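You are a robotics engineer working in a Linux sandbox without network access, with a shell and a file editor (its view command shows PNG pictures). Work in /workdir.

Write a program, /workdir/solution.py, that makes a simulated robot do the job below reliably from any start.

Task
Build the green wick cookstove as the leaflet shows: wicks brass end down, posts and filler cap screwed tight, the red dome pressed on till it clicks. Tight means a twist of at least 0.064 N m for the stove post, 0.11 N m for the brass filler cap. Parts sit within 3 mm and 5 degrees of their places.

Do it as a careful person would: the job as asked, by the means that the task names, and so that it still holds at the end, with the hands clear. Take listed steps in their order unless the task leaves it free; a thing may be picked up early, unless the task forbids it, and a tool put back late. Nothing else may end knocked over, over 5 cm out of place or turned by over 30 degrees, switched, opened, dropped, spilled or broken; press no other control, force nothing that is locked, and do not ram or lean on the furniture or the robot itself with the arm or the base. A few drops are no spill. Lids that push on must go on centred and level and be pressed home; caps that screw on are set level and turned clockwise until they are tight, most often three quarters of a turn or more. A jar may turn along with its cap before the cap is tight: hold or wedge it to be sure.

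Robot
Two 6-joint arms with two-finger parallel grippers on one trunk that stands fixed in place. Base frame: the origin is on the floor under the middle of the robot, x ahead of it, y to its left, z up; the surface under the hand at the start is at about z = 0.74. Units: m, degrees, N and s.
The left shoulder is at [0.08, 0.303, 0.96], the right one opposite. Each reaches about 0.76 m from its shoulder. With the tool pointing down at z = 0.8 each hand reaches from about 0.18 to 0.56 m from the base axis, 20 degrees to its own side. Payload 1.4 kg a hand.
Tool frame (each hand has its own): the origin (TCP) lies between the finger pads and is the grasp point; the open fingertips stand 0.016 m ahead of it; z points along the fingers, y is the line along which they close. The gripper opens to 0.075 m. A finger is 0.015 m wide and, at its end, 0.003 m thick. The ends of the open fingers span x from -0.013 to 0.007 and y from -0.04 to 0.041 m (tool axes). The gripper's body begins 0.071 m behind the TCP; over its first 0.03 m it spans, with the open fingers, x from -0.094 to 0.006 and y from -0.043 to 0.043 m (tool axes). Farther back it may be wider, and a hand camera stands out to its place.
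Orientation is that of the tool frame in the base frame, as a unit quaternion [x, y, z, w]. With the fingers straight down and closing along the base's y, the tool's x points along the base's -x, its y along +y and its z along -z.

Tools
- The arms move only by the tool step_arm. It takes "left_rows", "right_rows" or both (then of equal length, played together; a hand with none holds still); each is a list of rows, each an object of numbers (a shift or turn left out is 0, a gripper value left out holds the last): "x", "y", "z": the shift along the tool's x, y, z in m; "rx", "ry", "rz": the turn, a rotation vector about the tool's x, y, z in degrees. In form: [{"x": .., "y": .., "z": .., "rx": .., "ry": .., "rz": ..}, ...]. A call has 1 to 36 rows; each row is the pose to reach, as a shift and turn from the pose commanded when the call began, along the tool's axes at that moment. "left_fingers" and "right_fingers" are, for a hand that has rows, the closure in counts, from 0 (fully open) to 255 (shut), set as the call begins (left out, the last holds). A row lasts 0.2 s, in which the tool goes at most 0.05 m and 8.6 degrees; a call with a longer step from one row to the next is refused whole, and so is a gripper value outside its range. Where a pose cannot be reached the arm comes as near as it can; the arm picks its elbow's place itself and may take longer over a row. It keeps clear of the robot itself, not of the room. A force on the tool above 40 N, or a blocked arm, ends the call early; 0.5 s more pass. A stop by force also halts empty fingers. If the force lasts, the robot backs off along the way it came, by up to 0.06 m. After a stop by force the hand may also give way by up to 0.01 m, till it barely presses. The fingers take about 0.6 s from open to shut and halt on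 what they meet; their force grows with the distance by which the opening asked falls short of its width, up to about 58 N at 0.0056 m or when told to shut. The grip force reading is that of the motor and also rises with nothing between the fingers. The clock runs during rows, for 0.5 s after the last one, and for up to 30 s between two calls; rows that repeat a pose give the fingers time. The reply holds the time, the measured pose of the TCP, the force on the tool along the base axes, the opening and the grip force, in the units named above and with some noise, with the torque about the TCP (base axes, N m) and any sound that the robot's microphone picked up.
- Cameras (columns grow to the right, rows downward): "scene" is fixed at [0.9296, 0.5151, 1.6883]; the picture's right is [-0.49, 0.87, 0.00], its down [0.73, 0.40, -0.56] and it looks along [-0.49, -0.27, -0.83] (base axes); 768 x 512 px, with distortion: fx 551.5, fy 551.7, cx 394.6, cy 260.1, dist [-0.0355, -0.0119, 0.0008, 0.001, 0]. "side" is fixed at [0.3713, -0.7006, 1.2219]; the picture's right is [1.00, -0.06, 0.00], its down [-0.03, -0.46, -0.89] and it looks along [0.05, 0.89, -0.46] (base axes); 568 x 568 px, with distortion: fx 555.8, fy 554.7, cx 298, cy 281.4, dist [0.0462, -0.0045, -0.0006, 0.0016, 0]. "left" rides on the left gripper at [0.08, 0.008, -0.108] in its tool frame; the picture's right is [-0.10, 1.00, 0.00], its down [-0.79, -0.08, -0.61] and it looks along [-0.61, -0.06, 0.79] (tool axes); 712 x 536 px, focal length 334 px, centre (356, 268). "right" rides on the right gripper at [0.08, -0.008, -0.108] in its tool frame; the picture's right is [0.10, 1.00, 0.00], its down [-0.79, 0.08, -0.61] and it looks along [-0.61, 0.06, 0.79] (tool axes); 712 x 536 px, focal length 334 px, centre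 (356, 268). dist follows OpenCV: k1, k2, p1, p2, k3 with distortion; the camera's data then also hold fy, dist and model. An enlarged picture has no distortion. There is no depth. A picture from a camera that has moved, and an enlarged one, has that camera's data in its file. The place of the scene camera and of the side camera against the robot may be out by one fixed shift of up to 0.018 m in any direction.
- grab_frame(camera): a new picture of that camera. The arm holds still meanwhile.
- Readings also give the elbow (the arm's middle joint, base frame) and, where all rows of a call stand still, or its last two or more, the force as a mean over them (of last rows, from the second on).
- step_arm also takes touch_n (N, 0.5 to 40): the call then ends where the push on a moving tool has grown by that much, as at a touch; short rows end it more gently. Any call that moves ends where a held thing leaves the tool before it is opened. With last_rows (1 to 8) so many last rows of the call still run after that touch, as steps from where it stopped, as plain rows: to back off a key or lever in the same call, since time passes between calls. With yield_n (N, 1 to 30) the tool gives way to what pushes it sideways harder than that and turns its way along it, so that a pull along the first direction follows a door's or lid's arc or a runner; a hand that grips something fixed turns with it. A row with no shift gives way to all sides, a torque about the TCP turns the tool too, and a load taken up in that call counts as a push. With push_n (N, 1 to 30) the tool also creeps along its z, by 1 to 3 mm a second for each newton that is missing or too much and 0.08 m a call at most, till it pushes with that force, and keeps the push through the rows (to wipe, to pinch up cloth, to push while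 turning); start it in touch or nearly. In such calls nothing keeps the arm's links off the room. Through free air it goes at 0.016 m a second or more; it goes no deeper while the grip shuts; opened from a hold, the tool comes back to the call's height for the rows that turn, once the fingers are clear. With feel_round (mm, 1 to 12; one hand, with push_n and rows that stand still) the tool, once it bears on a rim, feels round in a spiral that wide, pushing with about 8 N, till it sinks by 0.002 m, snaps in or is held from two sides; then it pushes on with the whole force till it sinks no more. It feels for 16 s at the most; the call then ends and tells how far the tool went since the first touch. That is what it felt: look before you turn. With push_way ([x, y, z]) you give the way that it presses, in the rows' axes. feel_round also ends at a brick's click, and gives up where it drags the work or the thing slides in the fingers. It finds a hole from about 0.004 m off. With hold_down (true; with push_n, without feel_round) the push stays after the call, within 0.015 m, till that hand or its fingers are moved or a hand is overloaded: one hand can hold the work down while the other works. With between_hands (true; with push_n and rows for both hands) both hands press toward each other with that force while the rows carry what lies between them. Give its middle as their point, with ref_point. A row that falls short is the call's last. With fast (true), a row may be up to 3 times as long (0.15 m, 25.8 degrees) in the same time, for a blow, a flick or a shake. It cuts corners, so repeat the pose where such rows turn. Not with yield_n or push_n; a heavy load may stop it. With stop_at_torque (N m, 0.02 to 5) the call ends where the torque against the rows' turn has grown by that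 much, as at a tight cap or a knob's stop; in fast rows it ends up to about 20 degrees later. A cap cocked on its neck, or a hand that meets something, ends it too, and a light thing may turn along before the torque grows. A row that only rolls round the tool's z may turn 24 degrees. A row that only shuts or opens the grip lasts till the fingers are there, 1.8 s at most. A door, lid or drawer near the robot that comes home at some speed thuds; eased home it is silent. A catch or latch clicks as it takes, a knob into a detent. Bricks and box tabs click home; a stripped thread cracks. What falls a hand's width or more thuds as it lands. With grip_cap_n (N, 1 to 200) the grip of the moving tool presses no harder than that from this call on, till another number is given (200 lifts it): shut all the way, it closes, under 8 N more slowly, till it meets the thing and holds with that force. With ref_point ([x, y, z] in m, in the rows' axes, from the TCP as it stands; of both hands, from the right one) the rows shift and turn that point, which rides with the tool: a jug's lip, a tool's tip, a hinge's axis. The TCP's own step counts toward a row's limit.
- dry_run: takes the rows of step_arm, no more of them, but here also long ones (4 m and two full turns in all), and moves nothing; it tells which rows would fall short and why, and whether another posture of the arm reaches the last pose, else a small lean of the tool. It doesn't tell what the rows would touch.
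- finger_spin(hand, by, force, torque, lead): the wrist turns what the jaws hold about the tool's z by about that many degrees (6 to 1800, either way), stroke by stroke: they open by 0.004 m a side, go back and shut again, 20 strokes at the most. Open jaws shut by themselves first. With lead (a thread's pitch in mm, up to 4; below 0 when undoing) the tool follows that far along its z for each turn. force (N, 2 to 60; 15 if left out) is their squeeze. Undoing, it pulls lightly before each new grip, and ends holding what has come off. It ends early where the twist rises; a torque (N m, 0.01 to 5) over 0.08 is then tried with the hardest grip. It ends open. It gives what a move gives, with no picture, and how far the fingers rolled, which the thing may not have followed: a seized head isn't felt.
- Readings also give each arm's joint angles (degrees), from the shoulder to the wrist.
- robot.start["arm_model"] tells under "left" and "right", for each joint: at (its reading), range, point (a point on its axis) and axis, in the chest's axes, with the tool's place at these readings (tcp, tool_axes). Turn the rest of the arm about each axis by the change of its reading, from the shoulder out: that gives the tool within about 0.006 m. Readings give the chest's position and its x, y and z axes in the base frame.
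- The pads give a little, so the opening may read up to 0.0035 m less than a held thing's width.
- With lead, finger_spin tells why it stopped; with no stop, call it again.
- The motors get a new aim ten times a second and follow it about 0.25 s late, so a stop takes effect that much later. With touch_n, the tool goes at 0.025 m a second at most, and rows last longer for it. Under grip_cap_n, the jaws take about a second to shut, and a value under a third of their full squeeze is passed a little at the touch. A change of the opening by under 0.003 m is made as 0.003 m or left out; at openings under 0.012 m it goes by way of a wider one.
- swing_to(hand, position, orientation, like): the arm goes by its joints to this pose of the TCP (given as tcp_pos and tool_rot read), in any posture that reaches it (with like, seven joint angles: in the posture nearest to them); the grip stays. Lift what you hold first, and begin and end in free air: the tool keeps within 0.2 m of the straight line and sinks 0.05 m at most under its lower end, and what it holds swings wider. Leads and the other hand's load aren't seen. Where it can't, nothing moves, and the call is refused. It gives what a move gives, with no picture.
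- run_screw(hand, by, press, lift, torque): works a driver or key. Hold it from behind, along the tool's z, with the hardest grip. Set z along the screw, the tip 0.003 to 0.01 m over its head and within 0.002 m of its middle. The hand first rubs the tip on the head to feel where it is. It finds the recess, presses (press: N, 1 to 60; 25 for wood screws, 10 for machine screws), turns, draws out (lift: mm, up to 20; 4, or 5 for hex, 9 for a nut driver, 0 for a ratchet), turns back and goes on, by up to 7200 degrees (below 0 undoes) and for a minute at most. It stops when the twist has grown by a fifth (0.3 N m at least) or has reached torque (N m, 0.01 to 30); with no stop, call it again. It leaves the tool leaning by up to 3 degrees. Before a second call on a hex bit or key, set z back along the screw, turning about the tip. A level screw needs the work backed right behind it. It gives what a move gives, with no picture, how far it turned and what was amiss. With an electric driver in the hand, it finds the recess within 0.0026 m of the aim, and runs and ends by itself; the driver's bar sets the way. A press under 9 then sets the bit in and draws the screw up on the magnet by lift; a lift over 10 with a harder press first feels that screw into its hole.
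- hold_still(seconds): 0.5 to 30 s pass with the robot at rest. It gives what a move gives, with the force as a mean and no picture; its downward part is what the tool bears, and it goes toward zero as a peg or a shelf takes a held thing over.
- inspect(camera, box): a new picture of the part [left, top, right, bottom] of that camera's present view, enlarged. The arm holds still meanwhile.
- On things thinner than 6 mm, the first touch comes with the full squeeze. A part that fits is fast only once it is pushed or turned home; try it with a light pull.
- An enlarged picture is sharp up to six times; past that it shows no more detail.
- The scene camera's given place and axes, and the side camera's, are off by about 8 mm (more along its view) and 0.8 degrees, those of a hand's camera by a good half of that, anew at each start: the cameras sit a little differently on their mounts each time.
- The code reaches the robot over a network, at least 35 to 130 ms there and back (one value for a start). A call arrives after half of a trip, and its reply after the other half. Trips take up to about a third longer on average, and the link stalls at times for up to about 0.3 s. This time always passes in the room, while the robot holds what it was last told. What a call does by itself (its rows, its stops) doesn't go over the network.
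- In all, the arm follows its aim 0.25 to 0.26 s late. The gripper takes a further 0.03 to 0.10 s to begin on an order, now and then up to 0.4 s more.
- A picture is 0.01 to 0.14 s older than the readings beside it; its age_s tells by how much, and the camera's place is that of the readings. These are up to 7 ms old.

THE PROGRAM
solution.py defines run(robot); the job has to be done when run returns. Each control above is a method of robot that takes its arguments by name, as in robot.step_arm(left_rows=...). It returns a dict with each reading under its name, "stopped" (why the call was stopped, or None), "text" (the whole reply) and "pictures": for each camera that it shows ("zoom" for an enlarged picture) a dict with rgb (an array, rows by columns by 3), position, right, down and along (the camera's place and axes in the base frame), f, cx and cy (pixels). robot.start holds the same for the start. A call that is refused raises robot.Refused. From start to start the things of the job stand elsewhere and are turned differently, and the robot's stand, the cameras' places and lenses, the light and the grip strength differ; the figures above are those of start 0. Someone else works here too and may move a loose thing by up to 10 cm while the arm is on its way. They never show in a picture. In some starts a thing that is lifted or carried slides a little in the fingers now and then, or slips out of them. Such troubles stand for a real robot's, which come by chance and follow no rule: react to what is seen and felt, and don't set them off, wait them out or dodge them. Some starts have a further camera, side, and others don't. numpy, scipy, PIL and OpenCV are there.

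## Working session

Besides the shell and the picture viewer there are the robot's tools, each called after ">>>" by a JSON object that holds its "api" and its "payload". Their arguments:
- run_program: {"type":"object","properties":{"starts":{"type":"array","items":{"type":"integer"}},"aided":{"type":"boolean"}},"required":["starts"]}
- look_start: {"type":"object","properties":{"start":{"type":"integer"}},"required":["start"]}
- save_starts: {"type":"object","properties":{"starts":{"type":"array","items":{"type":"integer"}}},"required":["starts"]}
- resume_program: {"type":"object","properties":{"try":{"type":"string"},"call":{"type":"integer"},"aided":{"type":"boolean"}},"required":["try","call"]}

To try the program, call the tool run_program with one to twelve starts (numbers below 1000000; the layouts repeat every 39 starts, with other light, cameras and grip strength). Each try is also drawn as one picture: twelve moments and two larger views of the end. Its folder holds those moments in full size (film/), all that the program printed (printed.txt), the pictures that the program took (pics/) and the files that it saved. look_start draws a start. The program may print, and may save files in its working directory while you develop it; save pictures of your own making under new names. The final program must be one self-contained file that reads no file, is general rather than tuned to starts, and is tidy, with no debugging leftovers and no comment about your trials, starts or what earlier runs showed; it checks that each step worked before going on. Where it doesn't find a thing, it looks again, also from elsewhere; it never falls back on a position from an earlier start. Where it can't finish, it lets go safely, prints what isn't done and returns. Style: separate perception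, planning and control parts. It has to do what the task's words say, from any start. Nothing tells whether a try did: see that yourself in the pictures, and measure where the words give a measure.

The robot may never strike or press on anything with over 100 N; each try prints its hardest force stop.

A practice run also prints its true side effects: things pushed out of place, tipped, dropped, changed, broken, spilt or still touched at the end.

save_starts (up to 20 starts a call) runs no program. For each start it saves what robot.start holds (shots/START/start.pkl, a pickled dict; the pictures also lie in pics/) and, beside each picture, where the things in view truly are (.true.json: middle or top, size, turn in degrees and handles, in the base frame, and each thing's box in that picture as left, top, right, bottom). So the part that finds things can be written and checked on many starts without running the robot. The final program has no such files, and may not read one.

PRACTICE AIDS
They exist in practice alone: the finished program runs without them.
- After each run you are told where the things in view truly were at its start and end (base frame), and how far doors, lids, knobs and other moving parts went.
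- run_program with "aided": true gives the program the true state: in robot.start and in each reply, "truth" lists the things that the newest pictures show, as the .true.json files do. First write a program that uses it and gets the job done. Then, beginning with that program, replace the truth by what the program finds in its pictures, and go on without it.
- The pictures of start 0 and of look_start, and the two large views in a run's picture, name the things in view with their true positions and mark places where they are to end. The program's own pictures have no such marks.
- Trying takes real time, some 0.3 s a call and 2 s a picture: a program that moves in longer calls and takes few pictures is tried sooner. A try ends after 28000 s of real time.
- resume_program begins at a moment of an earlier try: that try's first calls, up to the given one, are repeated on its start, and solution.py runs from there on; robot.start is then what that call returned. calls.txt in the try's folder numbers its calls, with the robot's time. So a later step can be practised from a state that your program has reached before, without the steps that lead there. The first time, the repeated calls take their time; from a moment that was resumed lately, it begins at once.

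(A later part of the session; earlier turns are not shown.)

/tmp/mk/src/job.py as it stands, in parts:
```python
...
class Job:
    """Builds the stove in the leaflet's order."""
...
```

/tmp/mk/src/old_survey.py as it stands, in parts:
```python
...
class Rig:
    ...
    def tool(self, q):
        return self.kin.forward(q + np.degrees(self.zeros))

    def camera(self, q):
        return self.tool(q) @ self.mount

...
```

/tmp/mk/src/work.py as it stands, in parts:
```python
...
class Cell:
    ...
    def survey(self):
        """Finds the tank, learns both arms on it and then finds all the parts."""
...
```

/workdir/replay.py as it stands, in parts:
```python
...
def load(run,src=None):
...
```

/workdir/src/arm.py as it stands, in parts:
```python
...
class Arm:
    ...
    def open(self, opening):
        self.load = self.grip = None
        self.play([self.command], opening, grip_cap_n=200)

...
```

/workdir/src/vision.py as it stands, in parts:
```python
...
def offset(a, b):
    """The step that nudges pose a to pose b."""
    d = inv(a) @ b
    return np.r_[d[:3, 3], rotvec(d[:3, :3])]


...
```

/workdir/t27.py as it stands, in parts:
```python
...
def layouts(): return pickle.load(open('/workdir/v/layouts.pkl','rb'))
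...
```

```bash
cd /workdir && for r in runs/033*; do echo $r; grep -a "^slack\|^ERR" $r/dev.txt | sed 's/  */ /g'; done
```

```text
runs/033_start12
ERR right [ 0.76 0.54 -0.41 2.03 -0.16 2.37]
slack 40.0 rows 4 cmd [32.99 59.33 63.38] read [32.45 59.99 62.6 ] true [33.17 59.46 64.79] tcp err [ 0.26 1.12 -0.58] [0.04 0.09 0.04] 0.72 517
slack 25.0 rows 4 cmd [38.87 49.71 67.14] read [37.97 50.78 66.29] true [38.69 50.3 68.45] tcp err [ 0.14 1.28 -0.97] [0.01 0.14 0.05] 0.73 528
slack 16.0 rows 4 cmd [43. 42.61 70.13] read [41.99 44. 69. ] true [42.77 43.42 71.17] tcp err [ 0.35 1.22 -1.08] [-0.04 0.12 -0.06] 0.73 534
slack 11.0 rows 4 cmd [45.81 37.6 72.34] read [45.06 38.48 71.45] true [45.78 38.03 73.55] tcp err [ 0.21 0.85 -1.26] [-0.01 0.14 -0.02] 0.73 531
slack 7.0 rows 0 cmd [48.34 32.99 74.44] read [47.12 34.95 72.97] true [47.64 34.89 74.84] tcp err [ 0.02 1.37 -1.32] [-0.04 0.1 0.03] 0.74 533
slack 7.0 rows 4 cmd [48.34 32.99 74.44] read [47.15 34.88 72.99] true [47.74 34.69 74.93] tcp err [ 0.1 1.36 -1.42] [-0.03 0.12 0.05] 0.73 533
slack 7.0 rows 12 cmd [48.34 32.99 74.44] read [47.17 34.84 73. ] true [47.8 34.57 75. ] tcp err [ 0.08 1.25 -1.37] [-0.02 0.14 0.01] 0.74 533
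slack 4.0 rows 4 cmd [50.79 28.39 76.58] read [49.31 30.86 74.7 ] true [49.63 31.18 76.43] tcp err [-0.36 0.52 -1.25] [ 0.01 0.12 -0.03] 0.73 534
slack 2.0 rows 0 cmd [53.15 23.86 78.76] read [51.73 26.21 76.97] true [51.22 28.26 77.8 ] tcp err [-1. 0.79 -1.91] [-0.04 0.15 -0.07] 0.74 533
slack 2.0 rows 4 cmd [53.15 23.86 78.76] read [51.73 26.18 76.98] true [51.35 27.99 77.95] tcp err [-0.95 0.73 -1.97] [-0.05 0.18 -0.05] 0.73 533
slack 2.0 rows 12 cmd [53.15 23.86 78.76] read [51.77 26.1 77.01] true [51.37 27.93 77.98] tcp err [-1.04 0.75 -1.95] [-0.05 0.19 -0.02] 0.73 533
slack 7.0 rows 0 cmd [48.34 32.99 74.45] read [47.81 34.2 74.09] true [48.41 34.26 75.92] tcp err [-0.17 0.48 -2.57] [ 0.02 0.28 -0.02] 0.73 546
slack 7.0 rows 4 cmd [48.34 32.99 74.45] read [47.83 34.2 74.1 ] true [48.53 34.02 76.08] tcp err [-0.1 0.49 -2.42] [-0.01 0.3 -0.02] 0.73 546
slack 7.0 rows 12 cmd [48.34 32.99 74.45] read [47.79 34.24 74.09] true [48.41 34.22 75.96] tcp err [-0.14 0.35 -2.39] [ 0.02 0.27 -0.03] 0.73 546
slack 16.0 rows 4 cmd [43. 42.62 70.16] read [42.75 43.16 70.12] true [43.68 42.45 72.4 ] tcp err [ 0.17 1.27 -1.81] [-0.02 0.29 0. ] 0.73 534
slack 40.0 rows 4 cmd [33.01 59.36 63.43] read [32.75 59.81 63.38] true [33.57 59.29 65.54] tcp err [ 0.07 1.46 -1.71] [0.04 0.28 0.08] 0.72 519
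slack 3.0 rows 0 cmd [51.64 26.78 77.38] read [49.51 30.88 74.61] true [50.05 32.26 76.45] tcp err [-3.59 1.39 -8.73] [-0.01 1.59 0.04] 0.72 548
slack 3.0 rows 4 cmd [51.64 26.78 77.38] read [50.38 28.9 75.71] true [50.47 29.71 77.21] tcp err [-0.85 1.37 -1.76] [-0.02 0.23 0.02] 0.73 534
slack 3.0 rows 12 cmd [51.64 26.78 77.38] read [50.39 28.86 75.71] true [50.35 29.94 77.05] tcp err [-0.92 1.15 -1.82] [0.01 0.21 0.03] 0.74 534
ERR left [0.05 0.38 0.19 3.48 1.97 0.2 ]
slack 40.0 rows 4 cmd [32.88 59.24 61.8 ] read [33.01 58.88 61.78] true [33.15 59.45 65.12] tcp err [-0.65 0.56 -0.06] [ 0.03 -0.03 0.16] 0.77 538
slack 25.0 rows 4 cmd [38.69 49.74 65.49] read [38.88 49.25 65.45] true [38.66 50.55 68.41] tcp err [-1.37 0.82 -0.42] [-0.03 -0.05 0.18] 0.79 520
slack 16.0 rows 4 cmd [42.96 42.41 68.55] read [43.28 41.73 68.7 ] true [42.62 43.91 71.25] tcp err [-2.15 1.16 -0.72] [ 0.04 -0.01 0.2 ] 0.80 525
slack 11.0 rows 4 cmd [45.73 37.48 70.72] read [45.74 37.48 70.35] true [44.44 40.93 72.27] tcp err [-3.1 1.25 -1.15] [ 0.04 -0. 0.19] 0.80 524
slack 7.0 rows 0 cmd [48.2 32.97 72.76] read [48.31 32.81 72.62] true [46.06 38.42 73.52] tcp err [-4.64 1.01 -2.81] [0.03 0.19 0.18] 0.81 529
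slack 7.0 rows 4 cmd [48.2 32.97 72.76] read [48.32 32.69 72.63] true [45.96 38.37 73.4 ] tcp err [-4.31 1. -2.07] [0.03 0.02 0.2 ] 0.80 524
slack 7.0 rows 12 cmd [48.2 32.97 72.76] read [48.36 32.58 72.66] true [45.98 38.33 73.41] tcp err [-4.38 0.95 -2.26] [0.04 0.05 0.19] 0.81 524
slack 4.0 rows 4 cmd [50.57 28.55 74.82] read [50.38 28.75 74.45] true [46.12 38.35 73.17] tcp err [-6.36 0.9 -3.48] [ 0.02 -0.02 0.21] 0.81 525
slack 2.0 rows 0 cmd [52.77 24.33 76.83] read [52.83 24.41 75.22] true [46.05 40.74 71.22] tcp err [-13.03 0.85 -13. ] [0.01 1.47 0.16] 0.81 531
slack 2.0 rows 4 cmd [52.77 24.33 76.83] read [52.73 24.37 75.07] true [44.75 41.54 69.85] tcp err [-10.77 0.98 -6.15] [ 0.02 -0.1 0.18] 0.81 502
slack 2.0 rows 12 cmd [52.77 24.33 76.83] read [52.81 24.2 75.13] true [44.77 41.5 69.86] tcp err [-10.86 1. -6.13] [ 0.01 -0.09 0.16] 0.81 502
slack 7.0 rows 0 cmd [48.2 32.97 72.77] read [49.38 31.48 74.45] true [45.35 37.78 73.44] tcp err [ 0.78 0.33 10.43] [ 0.04 -2.81 0.15] 0.82 506
slack 7.0 rows 4 cmd [48.2 32.97 72.77] read [48.81 32.22 73.67] true [46.35 38.25 74.29] tcp err [-4.66 0.79 -2.83] [0.01 0.13 0.16] 0.80 532
slack 7.0 rows 12 cmd [48.2 32.97 72.77] read [48.84 32.14 73.72] true [46.33 38.29 74.27] tcp err [-4.69 0.72 -2.91] [0.01 0.12 0.15] 0.81 532
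slack 16.0 rows 4 cmd [42.95 42.41 68.57] read [43.53 41.68 69.45] true [42.92 43.98 71.92] tcp err [-2.23 0.34 -1.71] [0.02 0.1 0.11] 0.78 527
slack 40.0 rows 4 cmd [32.87 59.24 61.83] read [33.4 58.73 62.4 ] true [33.64 59.31 65.7 ] tcp err [-0.58 0.12 -0.81] [-0. 0.06 0.09] 0.78 546
slack 3.0 rows 0 cmd [51.81 26.19 75.95] read [51.85 25.41 75.69] true [47.42 38.26 74.01] tcp err [-12.56 0.81 -17.32] [0.03 2.68 0.2 ] 0.80 538
slack 3.0 rows 4 cmd [51.81 26.19 75.95] read [52.19 25.27 76.08] true [46.21 39.69 73. ] tcp err [-11.64 0.76 -11.06] [0.03 1.31 0.16] 0.79 537
slack 3.0 rows 12 cmd [51.81 26.19 75.95] read [52.09 25.24 75.89] true [45.17 40.2 71.9 ] tcp err [-9.71 0.93 -5.17] [ 0.06 -0.01 0.17] 0.82 521
runs/033_start33
ERR right [ 1.75 -0.14 -0.13 -2.24 -1.43 -2.72]
slack 40.0 rows 4 cmd [33.54 59.32 67.66] read [33.09 60.11 66.97] true [32.93 60.05 64.58] tcp err [ 0.32 0.05 -0.05] [-0.08 -0.09 -0. ] 0.78 545
slack 25.0 rows 4 cmd [39.38 49.76 71.38] read [38.91 50.37 70.86] true [38.64 50.46 68.43] tcp err [-0.02 -0.09 0. ] [-0.07 -0.08 -0.08] 0.77 547
slack 16.0 rows 4 cmd [43.47 42.73 74.32] read [42.45 43.99 73.66] true [42.1 44.35 71.06] tcp err [-0.03 0.18 -0.4 ] [-0.06 -0.08 0. ] 0.78 543
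slack 11.0 rows 4 cmd [46.24 37.8 76.48] read [45.23 39.42 75.48] true [44.68 40.16 72.67] tcp err [-0.24 -0.38 -0.53] [-0.08 -0.1 -0.07] 0.80 535
slack 7.0 rows 0 cmd [49.02 32.72 78.78] read [47.54 35.24 77.41] true [46.93 36.12 74.55] tcp err [-0.33 0.52 -0.61] [-0.08 -0.07 0.01] 0.78 534
slack 7.0 rows 4 cmd [49.02 32.72 78.78] read [47.52 35.26 77.39] true [46.99 35.99 74.62] tcp err [-0.27 0.53 -0.59] [-0.07 -0.05 -0. ] 0.78 534
slack 7.0 rows 12 cmd [49.02 32.72 78.78] read [47.49 35.35 77.34] true [46.87 36.27 74.43] tcp err [-0.28 0.51 -0.65] [-0.08 -0.08 -0. ] 0.79 534
slack 4.0 rows 4 cmd [51.47 28.12 80.92] read [51.35 27.93 81.37] true [50.06 30.36 77.7 ] tcp err [-0.79 0.15 -1.49] [-0.07 -0.02 -0.04] 0.80 536
slack 2.0 rows 0 cmd [53.29 24.65 82.58] read [52.65 25.48 82.44] true [50.73 29.13 78.16] tcp err [-1.21 -0.91 -1.51] [-0.06 -0.04 -0.12] 0.80 534
slack 2.0 rows 4 cmd [53.29 24.65 82.58] read [52.69 25.41 82.5 ] true [50.72 29.18 78.13] tcp err [-1.21 -0.9 -1.65] [-0.05 -0.04 -0.1 ] 0.80 535
slack 2.0 rows 12 cmd [53.29 24.65 82.58] read [52.68 25.46 82.48] true [50.77 29.12 78.19] tcp err [-1.22 -0.99 -1.62] [-0.04 -0.03 -0.08] 0.79 535
slack 7.0 rows 0 cmd [49.02 32.72 78.78] read [48.94 32.87 78.42] true [47.83 35.84 74.98] tcp err [-3.51 -0.77 -6.22] [-0.07 0.94 -0.12] 0.78 543
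slack 7.0 rows 4 cmd [49.02 32.72 78.78] read [48.74 33.35 78.26] true [48.08 34.49 75.26] tcp err [-0.37 -0.58 -1.31] [-0.07 0. -0.05] 0.79 538
slack 7.0 rows 12 cmd [49.02 32.72 78.78] read [48.75 33.25 78.28] true [48.11 34.36 75.31] tcp err [-0.38 -0.6 -1.23] [-0.04 0. -0.03] 0.80 537
slack 16.0 rows 4 cmd [43.47 42.73 74.32] read [43.2 43.36 74.19] true [42.86 43.82 71.55] tcp err [-0.15 -0.75 -1.02] [-0.04 -0. -0.09] 0.77 551
slack 40.0 rows 4 cmd [33.54 59.32 67.66] read [33.82 59.03 67.63] true [33.79 58.8 65.37] tcp err [ 0.44 -1.18 -0.3 ] [-0.06 -0. -0.09] 0.77 546
slack 3.0 rows 0 cmd [52.32 26.51 81.69] read [50.82 29.87 80.65] true [50.9 26.39 78.82] tcp err [ 6.15 -1.22 14.17] [-0.02 -2.71 -0.09] 0.79 516
slack 3.0 rows 4 cmd [52.32 26.51 81.69] read [51.14 28.87 80.99] true [50.1 30.79 77.62] tcp err [-0.7 -0.49 -1.5 ] [-0.09 0.02 -0.04] 0.79 540
slack 3.0 rows 12 cmd [52.32 26.51 81.69] read [51.09 28.96 80.96] true [49.99 31.01 77.51] tcp err [-0.74 -0.51 -1.5 ] [-0.1 0.01 -0.03] 0.79 540
ERR left [ 1.88 0.32 0. 1.34 -0.55 1.13]
slack 40.0 rows 4 cmd [33.09 59.21 64.05] read [32.72 60.16 62.92] true [33.05 60.12 64.41] tcp err [-0.48 -0.59 -0.16] [ 0.09 0.13 -0.12] 0.83 497
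slack 25.0 rows 4 cmd [38.93 49.64 67.77] read [38.35 50.9 66.67] true [38.56 51.18 67.95] tcp err [-0.64 -0.65 -0.58] [ 0.09 0.11 -0.09] 0.87 464
slack 16.0 rows 4 cmd [43.02 42.6 70.72] read [42.57 43.41 69.92] true [42.62 43.99 71.08] tcp err [-0.98 -0.7 -0.58] [ 0.1 0.12 -0.1 ] 0.87 419
slack 11.0 rows 4 cmd [45.79 37.67 72.88] read [45.6 38.03 72.28] true [45.64 38.67 73.4 ] tcp err [-0.89 -0.26 -0.74] [ 0.09 0.13 -0.06] 0.88 385
slack 7.0 rows 0 cmd [48.26 33.16 74.91] read [47.97 33.81 74.25] true [47.93 34.67 75.26] tcp err [-0.97 0.44 -1.04] [0.12 0.17 0.03] 0.87 368
slack 7.0 rows 4 cmd [48.26 33.16 74.91] read [47.98 33.84 74.26] true [47.74 35.09 75.03] tcp err [-1.05 0.4 -1.08] [0.11 0.11 0.04] 0.87 369
slack 7.0 rows 12 cmd [48.26 33.16 74.91] read [47.99 33.89 74.24] true [47.79 35.06 75.07] tcp err [-1.06 0.32 -1.05] [0.11 0.13 0.04] 0.88 373
slack 4.0 rows 4 cmd [50.63 28.74 76.97] read [49.67 30.52 75.72] true [49.33 31.96 76.37] tcp err [-0.97 0.33 -0.96] [0.1 0.09 0.04] 0.88 348
slack 2.0 rows 0 cmd [52.83 24.52 78.98] read [51.93 26.27 77.73] true [51.04 28.79 77.86] tcp err [-1.44 0.19 -0.97] [0.11 0.09 0.03] 0.89 339
slack 2.0 rows 4 cmd [52.83 24.52 78.98] read [51.93 26.34 77.72] true [51.11 28.74 77.91] tcp err [-1.4 0.25 -1.09] [0.11 0.12 0.02] 0.88 339
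slack 2.0 rows 12 cmd [52.83 24.52 78.98] read [51.97 26.29 77.76] true [51.06 28.9 77.83] tcp err [-1.41 0.18 -1.22] [0.11 0.11 0.03] 0.87 340
slack 7.0 rows 0 cmd [48.26 33.16 74.92] read [48.42 33.16 75.27] true [48.71 33.62 76.49] tcp err [-0.64 -0.26 -1.88] [ 0.13 0.3 -0.01] 0.88 391
slack 7.0 rows 4 cmd [48.26 33.16 74.92] read [48.4 33.23 75.26] true [48.67 33.69 76.47] tcp err [-0.61 -0.17 -1.77] [ 0.1 0.28 -0.02] 0.87 393
slack 7.0 rows 12 cmd [48.26 33.16 74.92] read [48.42 33.18 75.29] true [48.63 33.73 76.45] tcp err [-0.66 -0.23 -1.76] [ 0.12 0.27 -0.02] 0.87 392
slack 16.0 rows 4 cmd [43.02 42.6 70.72] read [43.64 41.95 71.26] true [43.88 42.38 72.5 ] tcp err [-0.77 0.12 -1.44] [0.1 0.24 0.01] 0.87 440
slack 40.0 rows 4 cmd [33.08 59.19 64.06] read [33.36 59.23 64.2 ] true [33.75 59.31 65.6 ] tcp err [-0.44 -1.11 -1.07] [ 0.09 0.21 -0.14] 0.82 512
slack 3.0 rows 0 cmd [51.87 26.37 78.1 ] read [53.05 24.45 78.42] true [52.21 28.17 78.5 ] tcp err [-3.9 -2.1 -7.07] [ 0.11 1.29 -0.18] 0.88 375
slack 3.0 rows 4 cmd [51.87 26.37 78.1 ] read [53.08 24.15 78.54] true [51.57 27.95 78.02] tcp err [-1.85 -1.83 -1.26] [ 0.09 0.1 -0.19] 0.88 332
slack 3.0 rows 12 cmd [51.87 26.37 78.1 ] read [53.08 24.15 78.52] true [51.58 27.93 78.01] tcp err [-1.83 -1.85 -1.29] [ 0.1 0.11 -0.19] 0.88 332
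```

```bash
cd /workdir && cat > t47.py <<'E'
import replay,numpy as np,sys,pickle
run=sys.argv[1]
S,r=replay.load(run); S.debug=lambda *a:None; S.dev=lambda *a:None
j=S.Job(r); j.cell.survey(); c=j.cell
L=pickle.load(open('/workdir/v/layouts.pkl','rb'))[int(run.split('start')[1])%39]
for t in c.eyes.things:
    if t.model.name in L and t.parent is None: print(t.model.name,(t.pose-L[t.model.name])[:3,3]*1e3)
for a in c.arms: print(a.side,a.tool.lasting,S.offset(a.mount,a.camera.local)*S.U,'tcp err',(a.pose-a.read)[:3,3]*1e3)
E
python t47.py runs/033_start12 & python t47.py runs/033_start33 > /tmp/o2; wait; cat /tmp/o2
```

```text
tank [-10.71   6.17   0.09]
heat shield [-9.06  9.91  0.  ]
pot ring [-3.24  5.19  0.  ]
wick block [-17.39   9.21  -0.  ]
post block [-4.38 -5.27  0.  ]
outer sleeve [-12.    10.74   0.  ]
inner sleeve [-9.27 14.06  0.  ]
flame spreader [-9.98  4.93  0.  ]
red dome [-11.93  10.88   0.  ]
filler cap [-13.42  -3.56   0.  ]
left [0.05 0.38 0.19 3.48 1.97 0.2 ] [ 0.66 -0.44  4.89  0.19  0.08  0.23] tcp err [-13.05  -7.19  -8.87]
right [ 0.76  0.54 -0.41  2.03 -0.16  2.37] [ 1.75  0.77  6.02  0.31  0.15 -0.25] tcp err [-9.39 -0.81 -5.97]
tank [ 2.33 11.31  0.06]
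heat shield [-2.12 17.42  0.  ]
pot ring [ 8.94 16.81  0.  ]
wick block [-3.2   9.57 -0.  ]
post block [13.23  4.17  0.  ]
outer sleeve [-3.5  20.25  0.  ]
inner sleeve [-11.01  12.72   0.  ]
flame spreader [0.85 7.06 0.  ]
red dome [12.46 20.8   0.  ]
filler cap [  1.62 -11.73   0.  ]
left [ 1.88  0.32  0.    1.34 -0.55  1.13] [-4.44  1.44 -4.06  0.33 -0.32 -0.32] tcp err [-9.73  1.29 -3.42]
right [ 1.75 -0.14 -0.13 -2.24 -1.43 -2.72] [-0.99 -0.36 -2.38 -0.05  0.   -0.06] tcp err [-2.13 17.41  3.58]
```

```bash
cd /workdir; ls; wc -l src/*
```

```text
__pycache__
bak
build.py
dbg.py
dev.txt
dv.py
ed.py
fit1.py
lg.py
mock.py
mockall.sh
mont.py
mouth.py
pics
prof.py
rep.py
replay.py
runs
shapefit.py
shots
show.py
solution.py
src
start0
t1.py
t10.py
t11.py
t12.py
t13.py
t14.py
t15.py
t16.py
t17.py
t18.py
t19.py
t2.py
t20.py
t21.py
t22.py
t23.py
t24.py
t25.py
t26.py
t27.py
t28.py
t29.py
t3.py
t30.py
t31.py
t32.py
t33.py
t34.py
t35.py
t36.py
t37.py
t38.py
t39.py
t4.py
t40.py
t41.py
t42.py
t43.py
t44.py
t45.py
t46.py
t47.py
t5.py
t6.py
t7.py
t8.py
t9.py
v
   134 src/arm.py
   125 src/belief.py
    97 src/devrec.py
    12 src/exp0.py
    32 src/exp1.py
    10 src/exp10.py
    11 src/exp11.py
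    12 src/exp12.py
    23 src/exp13.py
    48 src/exp14.py
    22 src/exp15.py
    35 src/exp16.py
    12 src/exp17.py
    21 src/exp18.py
    17 src/exp19.py
    59 src/exp2.py
     9 src/exp20.py
    42 src/exp21.py
    24 src/exp22.py
     6 src/exp23.py
    22 src/exp24.py
    39 src/exp3.py
    31 src/exp3a.py
    20 src/exp4.py
    23 src/exp5.py
    31 src/exp6.py
    32 src/exp7.py
    32 src/exp8.py
    17 src/exp9.py
    25 src/exp_base.py
   125 src/eyes.py
   112 src/finding.py
   310 src/fitter.py
    10 src/head.py
   119 src/job.py
   124 src/kin.py
    92 src/old_survey.py
   108 src/parts.py
   160 src/planning.py
   197 src/room.py
   180 src/shapes.py
   141 src/staging.py
   191 src/vision.py
   148 src/work.py
  3040 total
```

```bash
cd /workdir; cat src/head.py src/kin.py src/belief.py
```

```text
"""Builds the wick cookstove as its leaflet shows, with two arms and their hand cameras.

The file has four parts:
  geometry    poses, the arm's kinematics and the shapes of all things
  perception  fits those shapes to the edges in the pictures and keeps a Kalman filter over things, arms and cameras
  planning    chooses grips, routes and places, and where to tow the tank so that the arms reach all of it
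  control     moves the arms, fits one part after another and checks each of them

Lengths are in metres and angles in degrees, unless a comment says mm.
"""
import numpy as np
from scipy.spatial.transform import Rotation

UP = np.array([0.0, 0.0, 1.0])
CAMERA, CAMERA_PITCH = np.array([0.0798, 0.0, -0.1077]), 37.73


def unit(v):
    v = np.asarray(v, float)
    return v / np.linalg.norm(v)


def rot(vector):
    """Rotation matrix of a rotation vector in radians."""
    x, y, z = vector
    angle = np.sqrt(x * x + y * y + z * z)
    k = np.array([[0.0, -z, y], [z, 0.0, -x], [-y, x, 0.0]])
    if angle < 1e-9:
        return np.eye(3) + k
    return np.eye(3) + np.sin(angle) / angle * k + (1 - np.cos(angle)) / angle ** 2 * (k @ k)


def rotvec(matrix):
    return Rotation.from_matrix(matrix).as_rotvec()


def rot_z(degrees):
    return rot([0, 0, np.radians(degrees)])


def pose(position=(0, 0, 0), axes=None):
    t = np.eye(4)
    t[:3, 3] = position
    if axes is not None:
        t[:3, :3] = axes
    return t


def inv(t):
    return pose(-t[:3, :3].T @ t[:3, 3], t[:3, :3].T)


def apply(t, points):
    return np.asarray(points, float) @ t[:3, :3].T + t[:3, 3]


def blend(a, b, share):
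    return pose(a[:3, 3] + share * (b[:3, 3] - a[:3, 3]), a[:3, :3] @ rot(share * rotvec(a[:3, :3].T @ b[:3, :3])))


def raised(t, height):
    return pose(height * UP) @ t


def bearing(vector):
    return np.degrees(np.arctan2(vector[1], vector[0]))


def wrap(degrees):
    return (degrees + 180.0) % 360.0 - 180.0


def tool_axes(heading, lean):
    """Jaws level, fingers leaning from straight down toward the compass heading (degrees)."""
    s, c = np.sin(np.radians(lean)), np.cos(np.radians(lean))
    return rot_z(heading) @ np.array([[-c, 0, s], [0, 1, 0], [-s, 0, -c]])


class Kinematics:
    """One arm. Angles in degrees: swing, shoulder, elbow, wrist pitch, wrist yaw, roll."""
    UPPER, FORE, FORE_SIDE, WRIST, HAND, CRANK, SHOULDER = 0.264, 0.245, 0.06, 0.074, 0.1663, 0.044, 0.02
    LOW = np.array([-148.0, -88.0, 2.0, -88.0, -88.0, -118.0])
    HIGH = np.array([148.0, 118.0, 175.0, 88.0, 88.0, 118.0])

    def __init__(self, side):
        self.sign = 1.0 if side == 'left' else -1.0
        self.base = np.array([0.06, 0.3 * self.sign, 0.96])

    def camera_mount(self):
        axes = rot_z(5.59 * self.sign) @ rot([0, -np.radians(CAMERA_PITCH), 0]) @ rot_z(90)
        return pose(CAMERA + (0, 0.0078 * self.sign, 0), axes)

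    def from_readings(self, a):
        return np.array([-self.sign * a[0], a[1], a[3], a[4], self.sign * (a[5] - 90.0), self.sign * a[6]])

    def frames(self, q):
        """Points and axes of the six joints, and the tool's pose."""
        q = np.radians(q)
        r = rot([0, 0, q[0]])
        points, axes = [self.base], [UP]
        p = self.base + r @ [self.SHOULDER, 0, 0]
        for angle, link in ((q[1], (0, 0, self.UPPER)), (q[2], (-self.FORE_SIDE, 0, self.FORE)), (q[3], (0, 0, self.WRIST))):
            points.append(p)
            axes.append(r[:, 1])
            r = r @ rot([0, angle, 0])
            p = p + r @ link
        points.append(p)
        axes.append(-r[:, 0])
        r = r @ rot([-q[4], 0, 0])
        points.append(p)
        axes.append(-r[:, 2])
        r = r @ rot([0, 0, -q[5]])
        return np.array(points), np.array(axes), pose(p + r @ [self.CRANK, 0, self.HAND], r)

    def forward(self, q):
        return self.frames(q)[2]

    def inverse(self, t):
        """Joint angles for a tool pose, and the slack left in the arm's stretch (m, below 0: out of reach)."""
        r = t[:3, :3]
        w = t[:3, 3] - r @ [self.CRANK, 0, self.HAND] - self.base
        swing = np.arctan2(w[1], w[0])
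        r = rot([0, 0, -swing]) @ r
        yaw = np.arcsin(np.clip(r[1, 2], -1, 1))
        pitch = np.arctan2(r[0, 2], r[2, 2]) % (2 * np.pi)
        rest = (rot([0, pitch, 0]) @ rot([-yaw, 0, 0])).T @ r
        roll = -np.arctan2(rest[1, 0], rest[0, 0])
        out = np.hypot(w[0], w[1]) - self.SHOULDER - self.WRIST * np.sin(pitch)
        high = w[2] - self.WRIST * np.cos(pitch)
        fore, span = np.hypot(self.FORE, self.FORE_SIDE), np.hypot(out, high)
        bend = np.arccos(np.clip((span ** 2 - self.UPPER ** 2 - fore ** 2) / (2 * self.UPPER * fore), -1, 1))
        shoulder = np.arctan2(out, high) - np.arctan2(fore * np.sin(bend), self.UPPER + fore * np.cos(bend))
        elbow = bend + np.arctan2(self.FORE_SIDE, self.FORE)
        return np.degrees([swing, shoulder, elbow, pitch - shoulder - elbow, yaw, roll]), self.UPPER + fore - span
from vision import *
from scipy.linalg import block_diag


class Frame:
    """A pose that rides on a parent frame, or stands in the base frame."""

    def __init__(self, local, parent=None):
        self.local, self.parent, self.slot = local, parent, None

    @property
    def pose(self):
        return self.local if self.parent is None else self.parent.pose @ self.local

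    def twists(self, size):
        """How the frame moves in the base frame with each of the unknowns."""
        twists = np.zeros((6, size)) if self.parent is None else self.parent.twists(size)
        twists[:, self.slot] += carry(self.pose)
        return twists

    def correct(self, step):
        self.local = nudge(self.local, step)


class Thing(Frame):
    def __init__(self, model, local, parent=None):
        super().__init__(local, parent)
        self.model, self.seat = model, None

    def rides_on(self, other):
        return self is other or isinstance(self.parent, Thing) and self.parent.rides_on(other)


class Tool:
    """An arm's tool frame. The joints read wrong by a lasting error and by one that changes as they turn (degrees)."""
    LASTING = np.array([0.6, 0.6, 0.6, 2.5, 2.5, 2.5])
    PASSING = np.array([0.1, 0.17, 0.2, 0.3, 0.22, 0.22])
    MEMORY = np.array([0.5, 25.0, 30.0, 30.0, 10.0, 10.0])

    def __init__(self, kin, q):
        self.kin, self.q, self.lasting, self.passing, self.slot = kin, q, np.zeros(6), np.zeros(6), None

    @property
    def error(self):
        return self.lasting + self.passing

    @property
    def pose(self):
        return self.kin.forward(self.q + self.error)

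    def twists(self, size):
        points, axes, _ = self.kin.frames(self.q + self.error)
        twists = np.zeros((6, size))
        twists[:, self.slot] = np.tile(np.radians(np.c_[np.cross(points, axes), axes].T), 2)
        return twists

    def correct(self, step):
        self.lasting, self.passing = self.lasting + step[:6], self.passing + step[6:]


class Belief:
    """A Kalman filter over the arms' errors, the cameras' mounts and the poses of all things, standing or held."""

    def __init__(self):
        self.frames, self.covariance = [], np.zeros((0, 0))

    def enrol(self, frame, covariance):
        size = len(self.covariance)
        frame.slot = slice(size, size + len(covariance))
        self.frames.append(frame)
        self.covariance = block_diag(self.covariance, covariance)
        return frame

    def rates(self, frame, against):
        """How the frame's pose against another frame (None: the base) changes with the unknowns, in its own axes."""
        size = len(self.covariance)
        return carry(inv(frame.pose)) @ (frame.twists(size) - (0 if against is None else against.twists(size)))

    def relative(self, frame, against):
        """The frame's pose in the axes of another, and its covariance."""
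        rates = self.rates(frame, against)
        return inv(against.pose) @ frame.pose, rates @ self.covariance @ rates.T

    def sight(self, camera, frame, fit, floor):
        """Takes in a picture's fit, trusting it no further than the covariance floor."""
        temper = np.linalg.inv(np.eye(6) + fit.information @ floor)
        information, pull = temper @ fit.information, temper @ fit.pull
        total = np.zeros(len(self.covariance))
        for _ in range(3):
            rates = self.rates(frame, camera)
            miss = offset(fit.pose, inv(camera.pose) @ frame.pose) - rates @ total
            gain = self.covariance @ rates.T @ np.linalg.inv(np.eye(6) + information @ rates @ self.covariance @ rates.T)
            step = gain @ (pull - information @ miss) - total
            total += step
            for f in self.frames:
                f.correct(step[f.slot])
        self.covariance -= gain @ information @ rates @ self.covariance
        self.covariance = (self.covariance + self.covariance.T) / 2

    def moved(self, tool, q):
        """The arm's joints have turned to these readings."""
        kept = np.exp(-np.abs(q - tool.q) / tool.MEMORY)
        slot = slice(tool.slot.start + 6, tool.slot.stop)
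        self.covariance[slot] *= kept[:, None]
        self.covariance[:, slot] *= kept
        self.covariance[slot, slot] += np.diag(tool.PASSING ** 2 * (1 - kept ** 2))
        tool.q, tool.passing = q, tool.passing * kept

    def loosen(self, frame, covariance):
        """The frame may have moved by that much."""
        self.covariance[frame.slot, frame.slot] += covariance

    def attach(self, frame, parent):
        """The frame stays where it is and rides on that parent from now on."""
        rates = self.rates(frame, parent)
        self.covariance[frame.slot] = rates @ self.covariance
        self.covariance[:, frame.slot] = self.covariance @ rates.T
        frame.local, frame.parent = frame.pose if parent is None else inv(parent.pose) @ frame.pose, parent

    def reset(self, frame, local, parent, covariance):
        """Forgets all that was known of the frame."""
        self.covariance[frame.slot] = 0
        self.covariance[:, frame.slot] = 0
        self.loosen(frame, covariance)
        frame.local, frame.parent = local, parent
```

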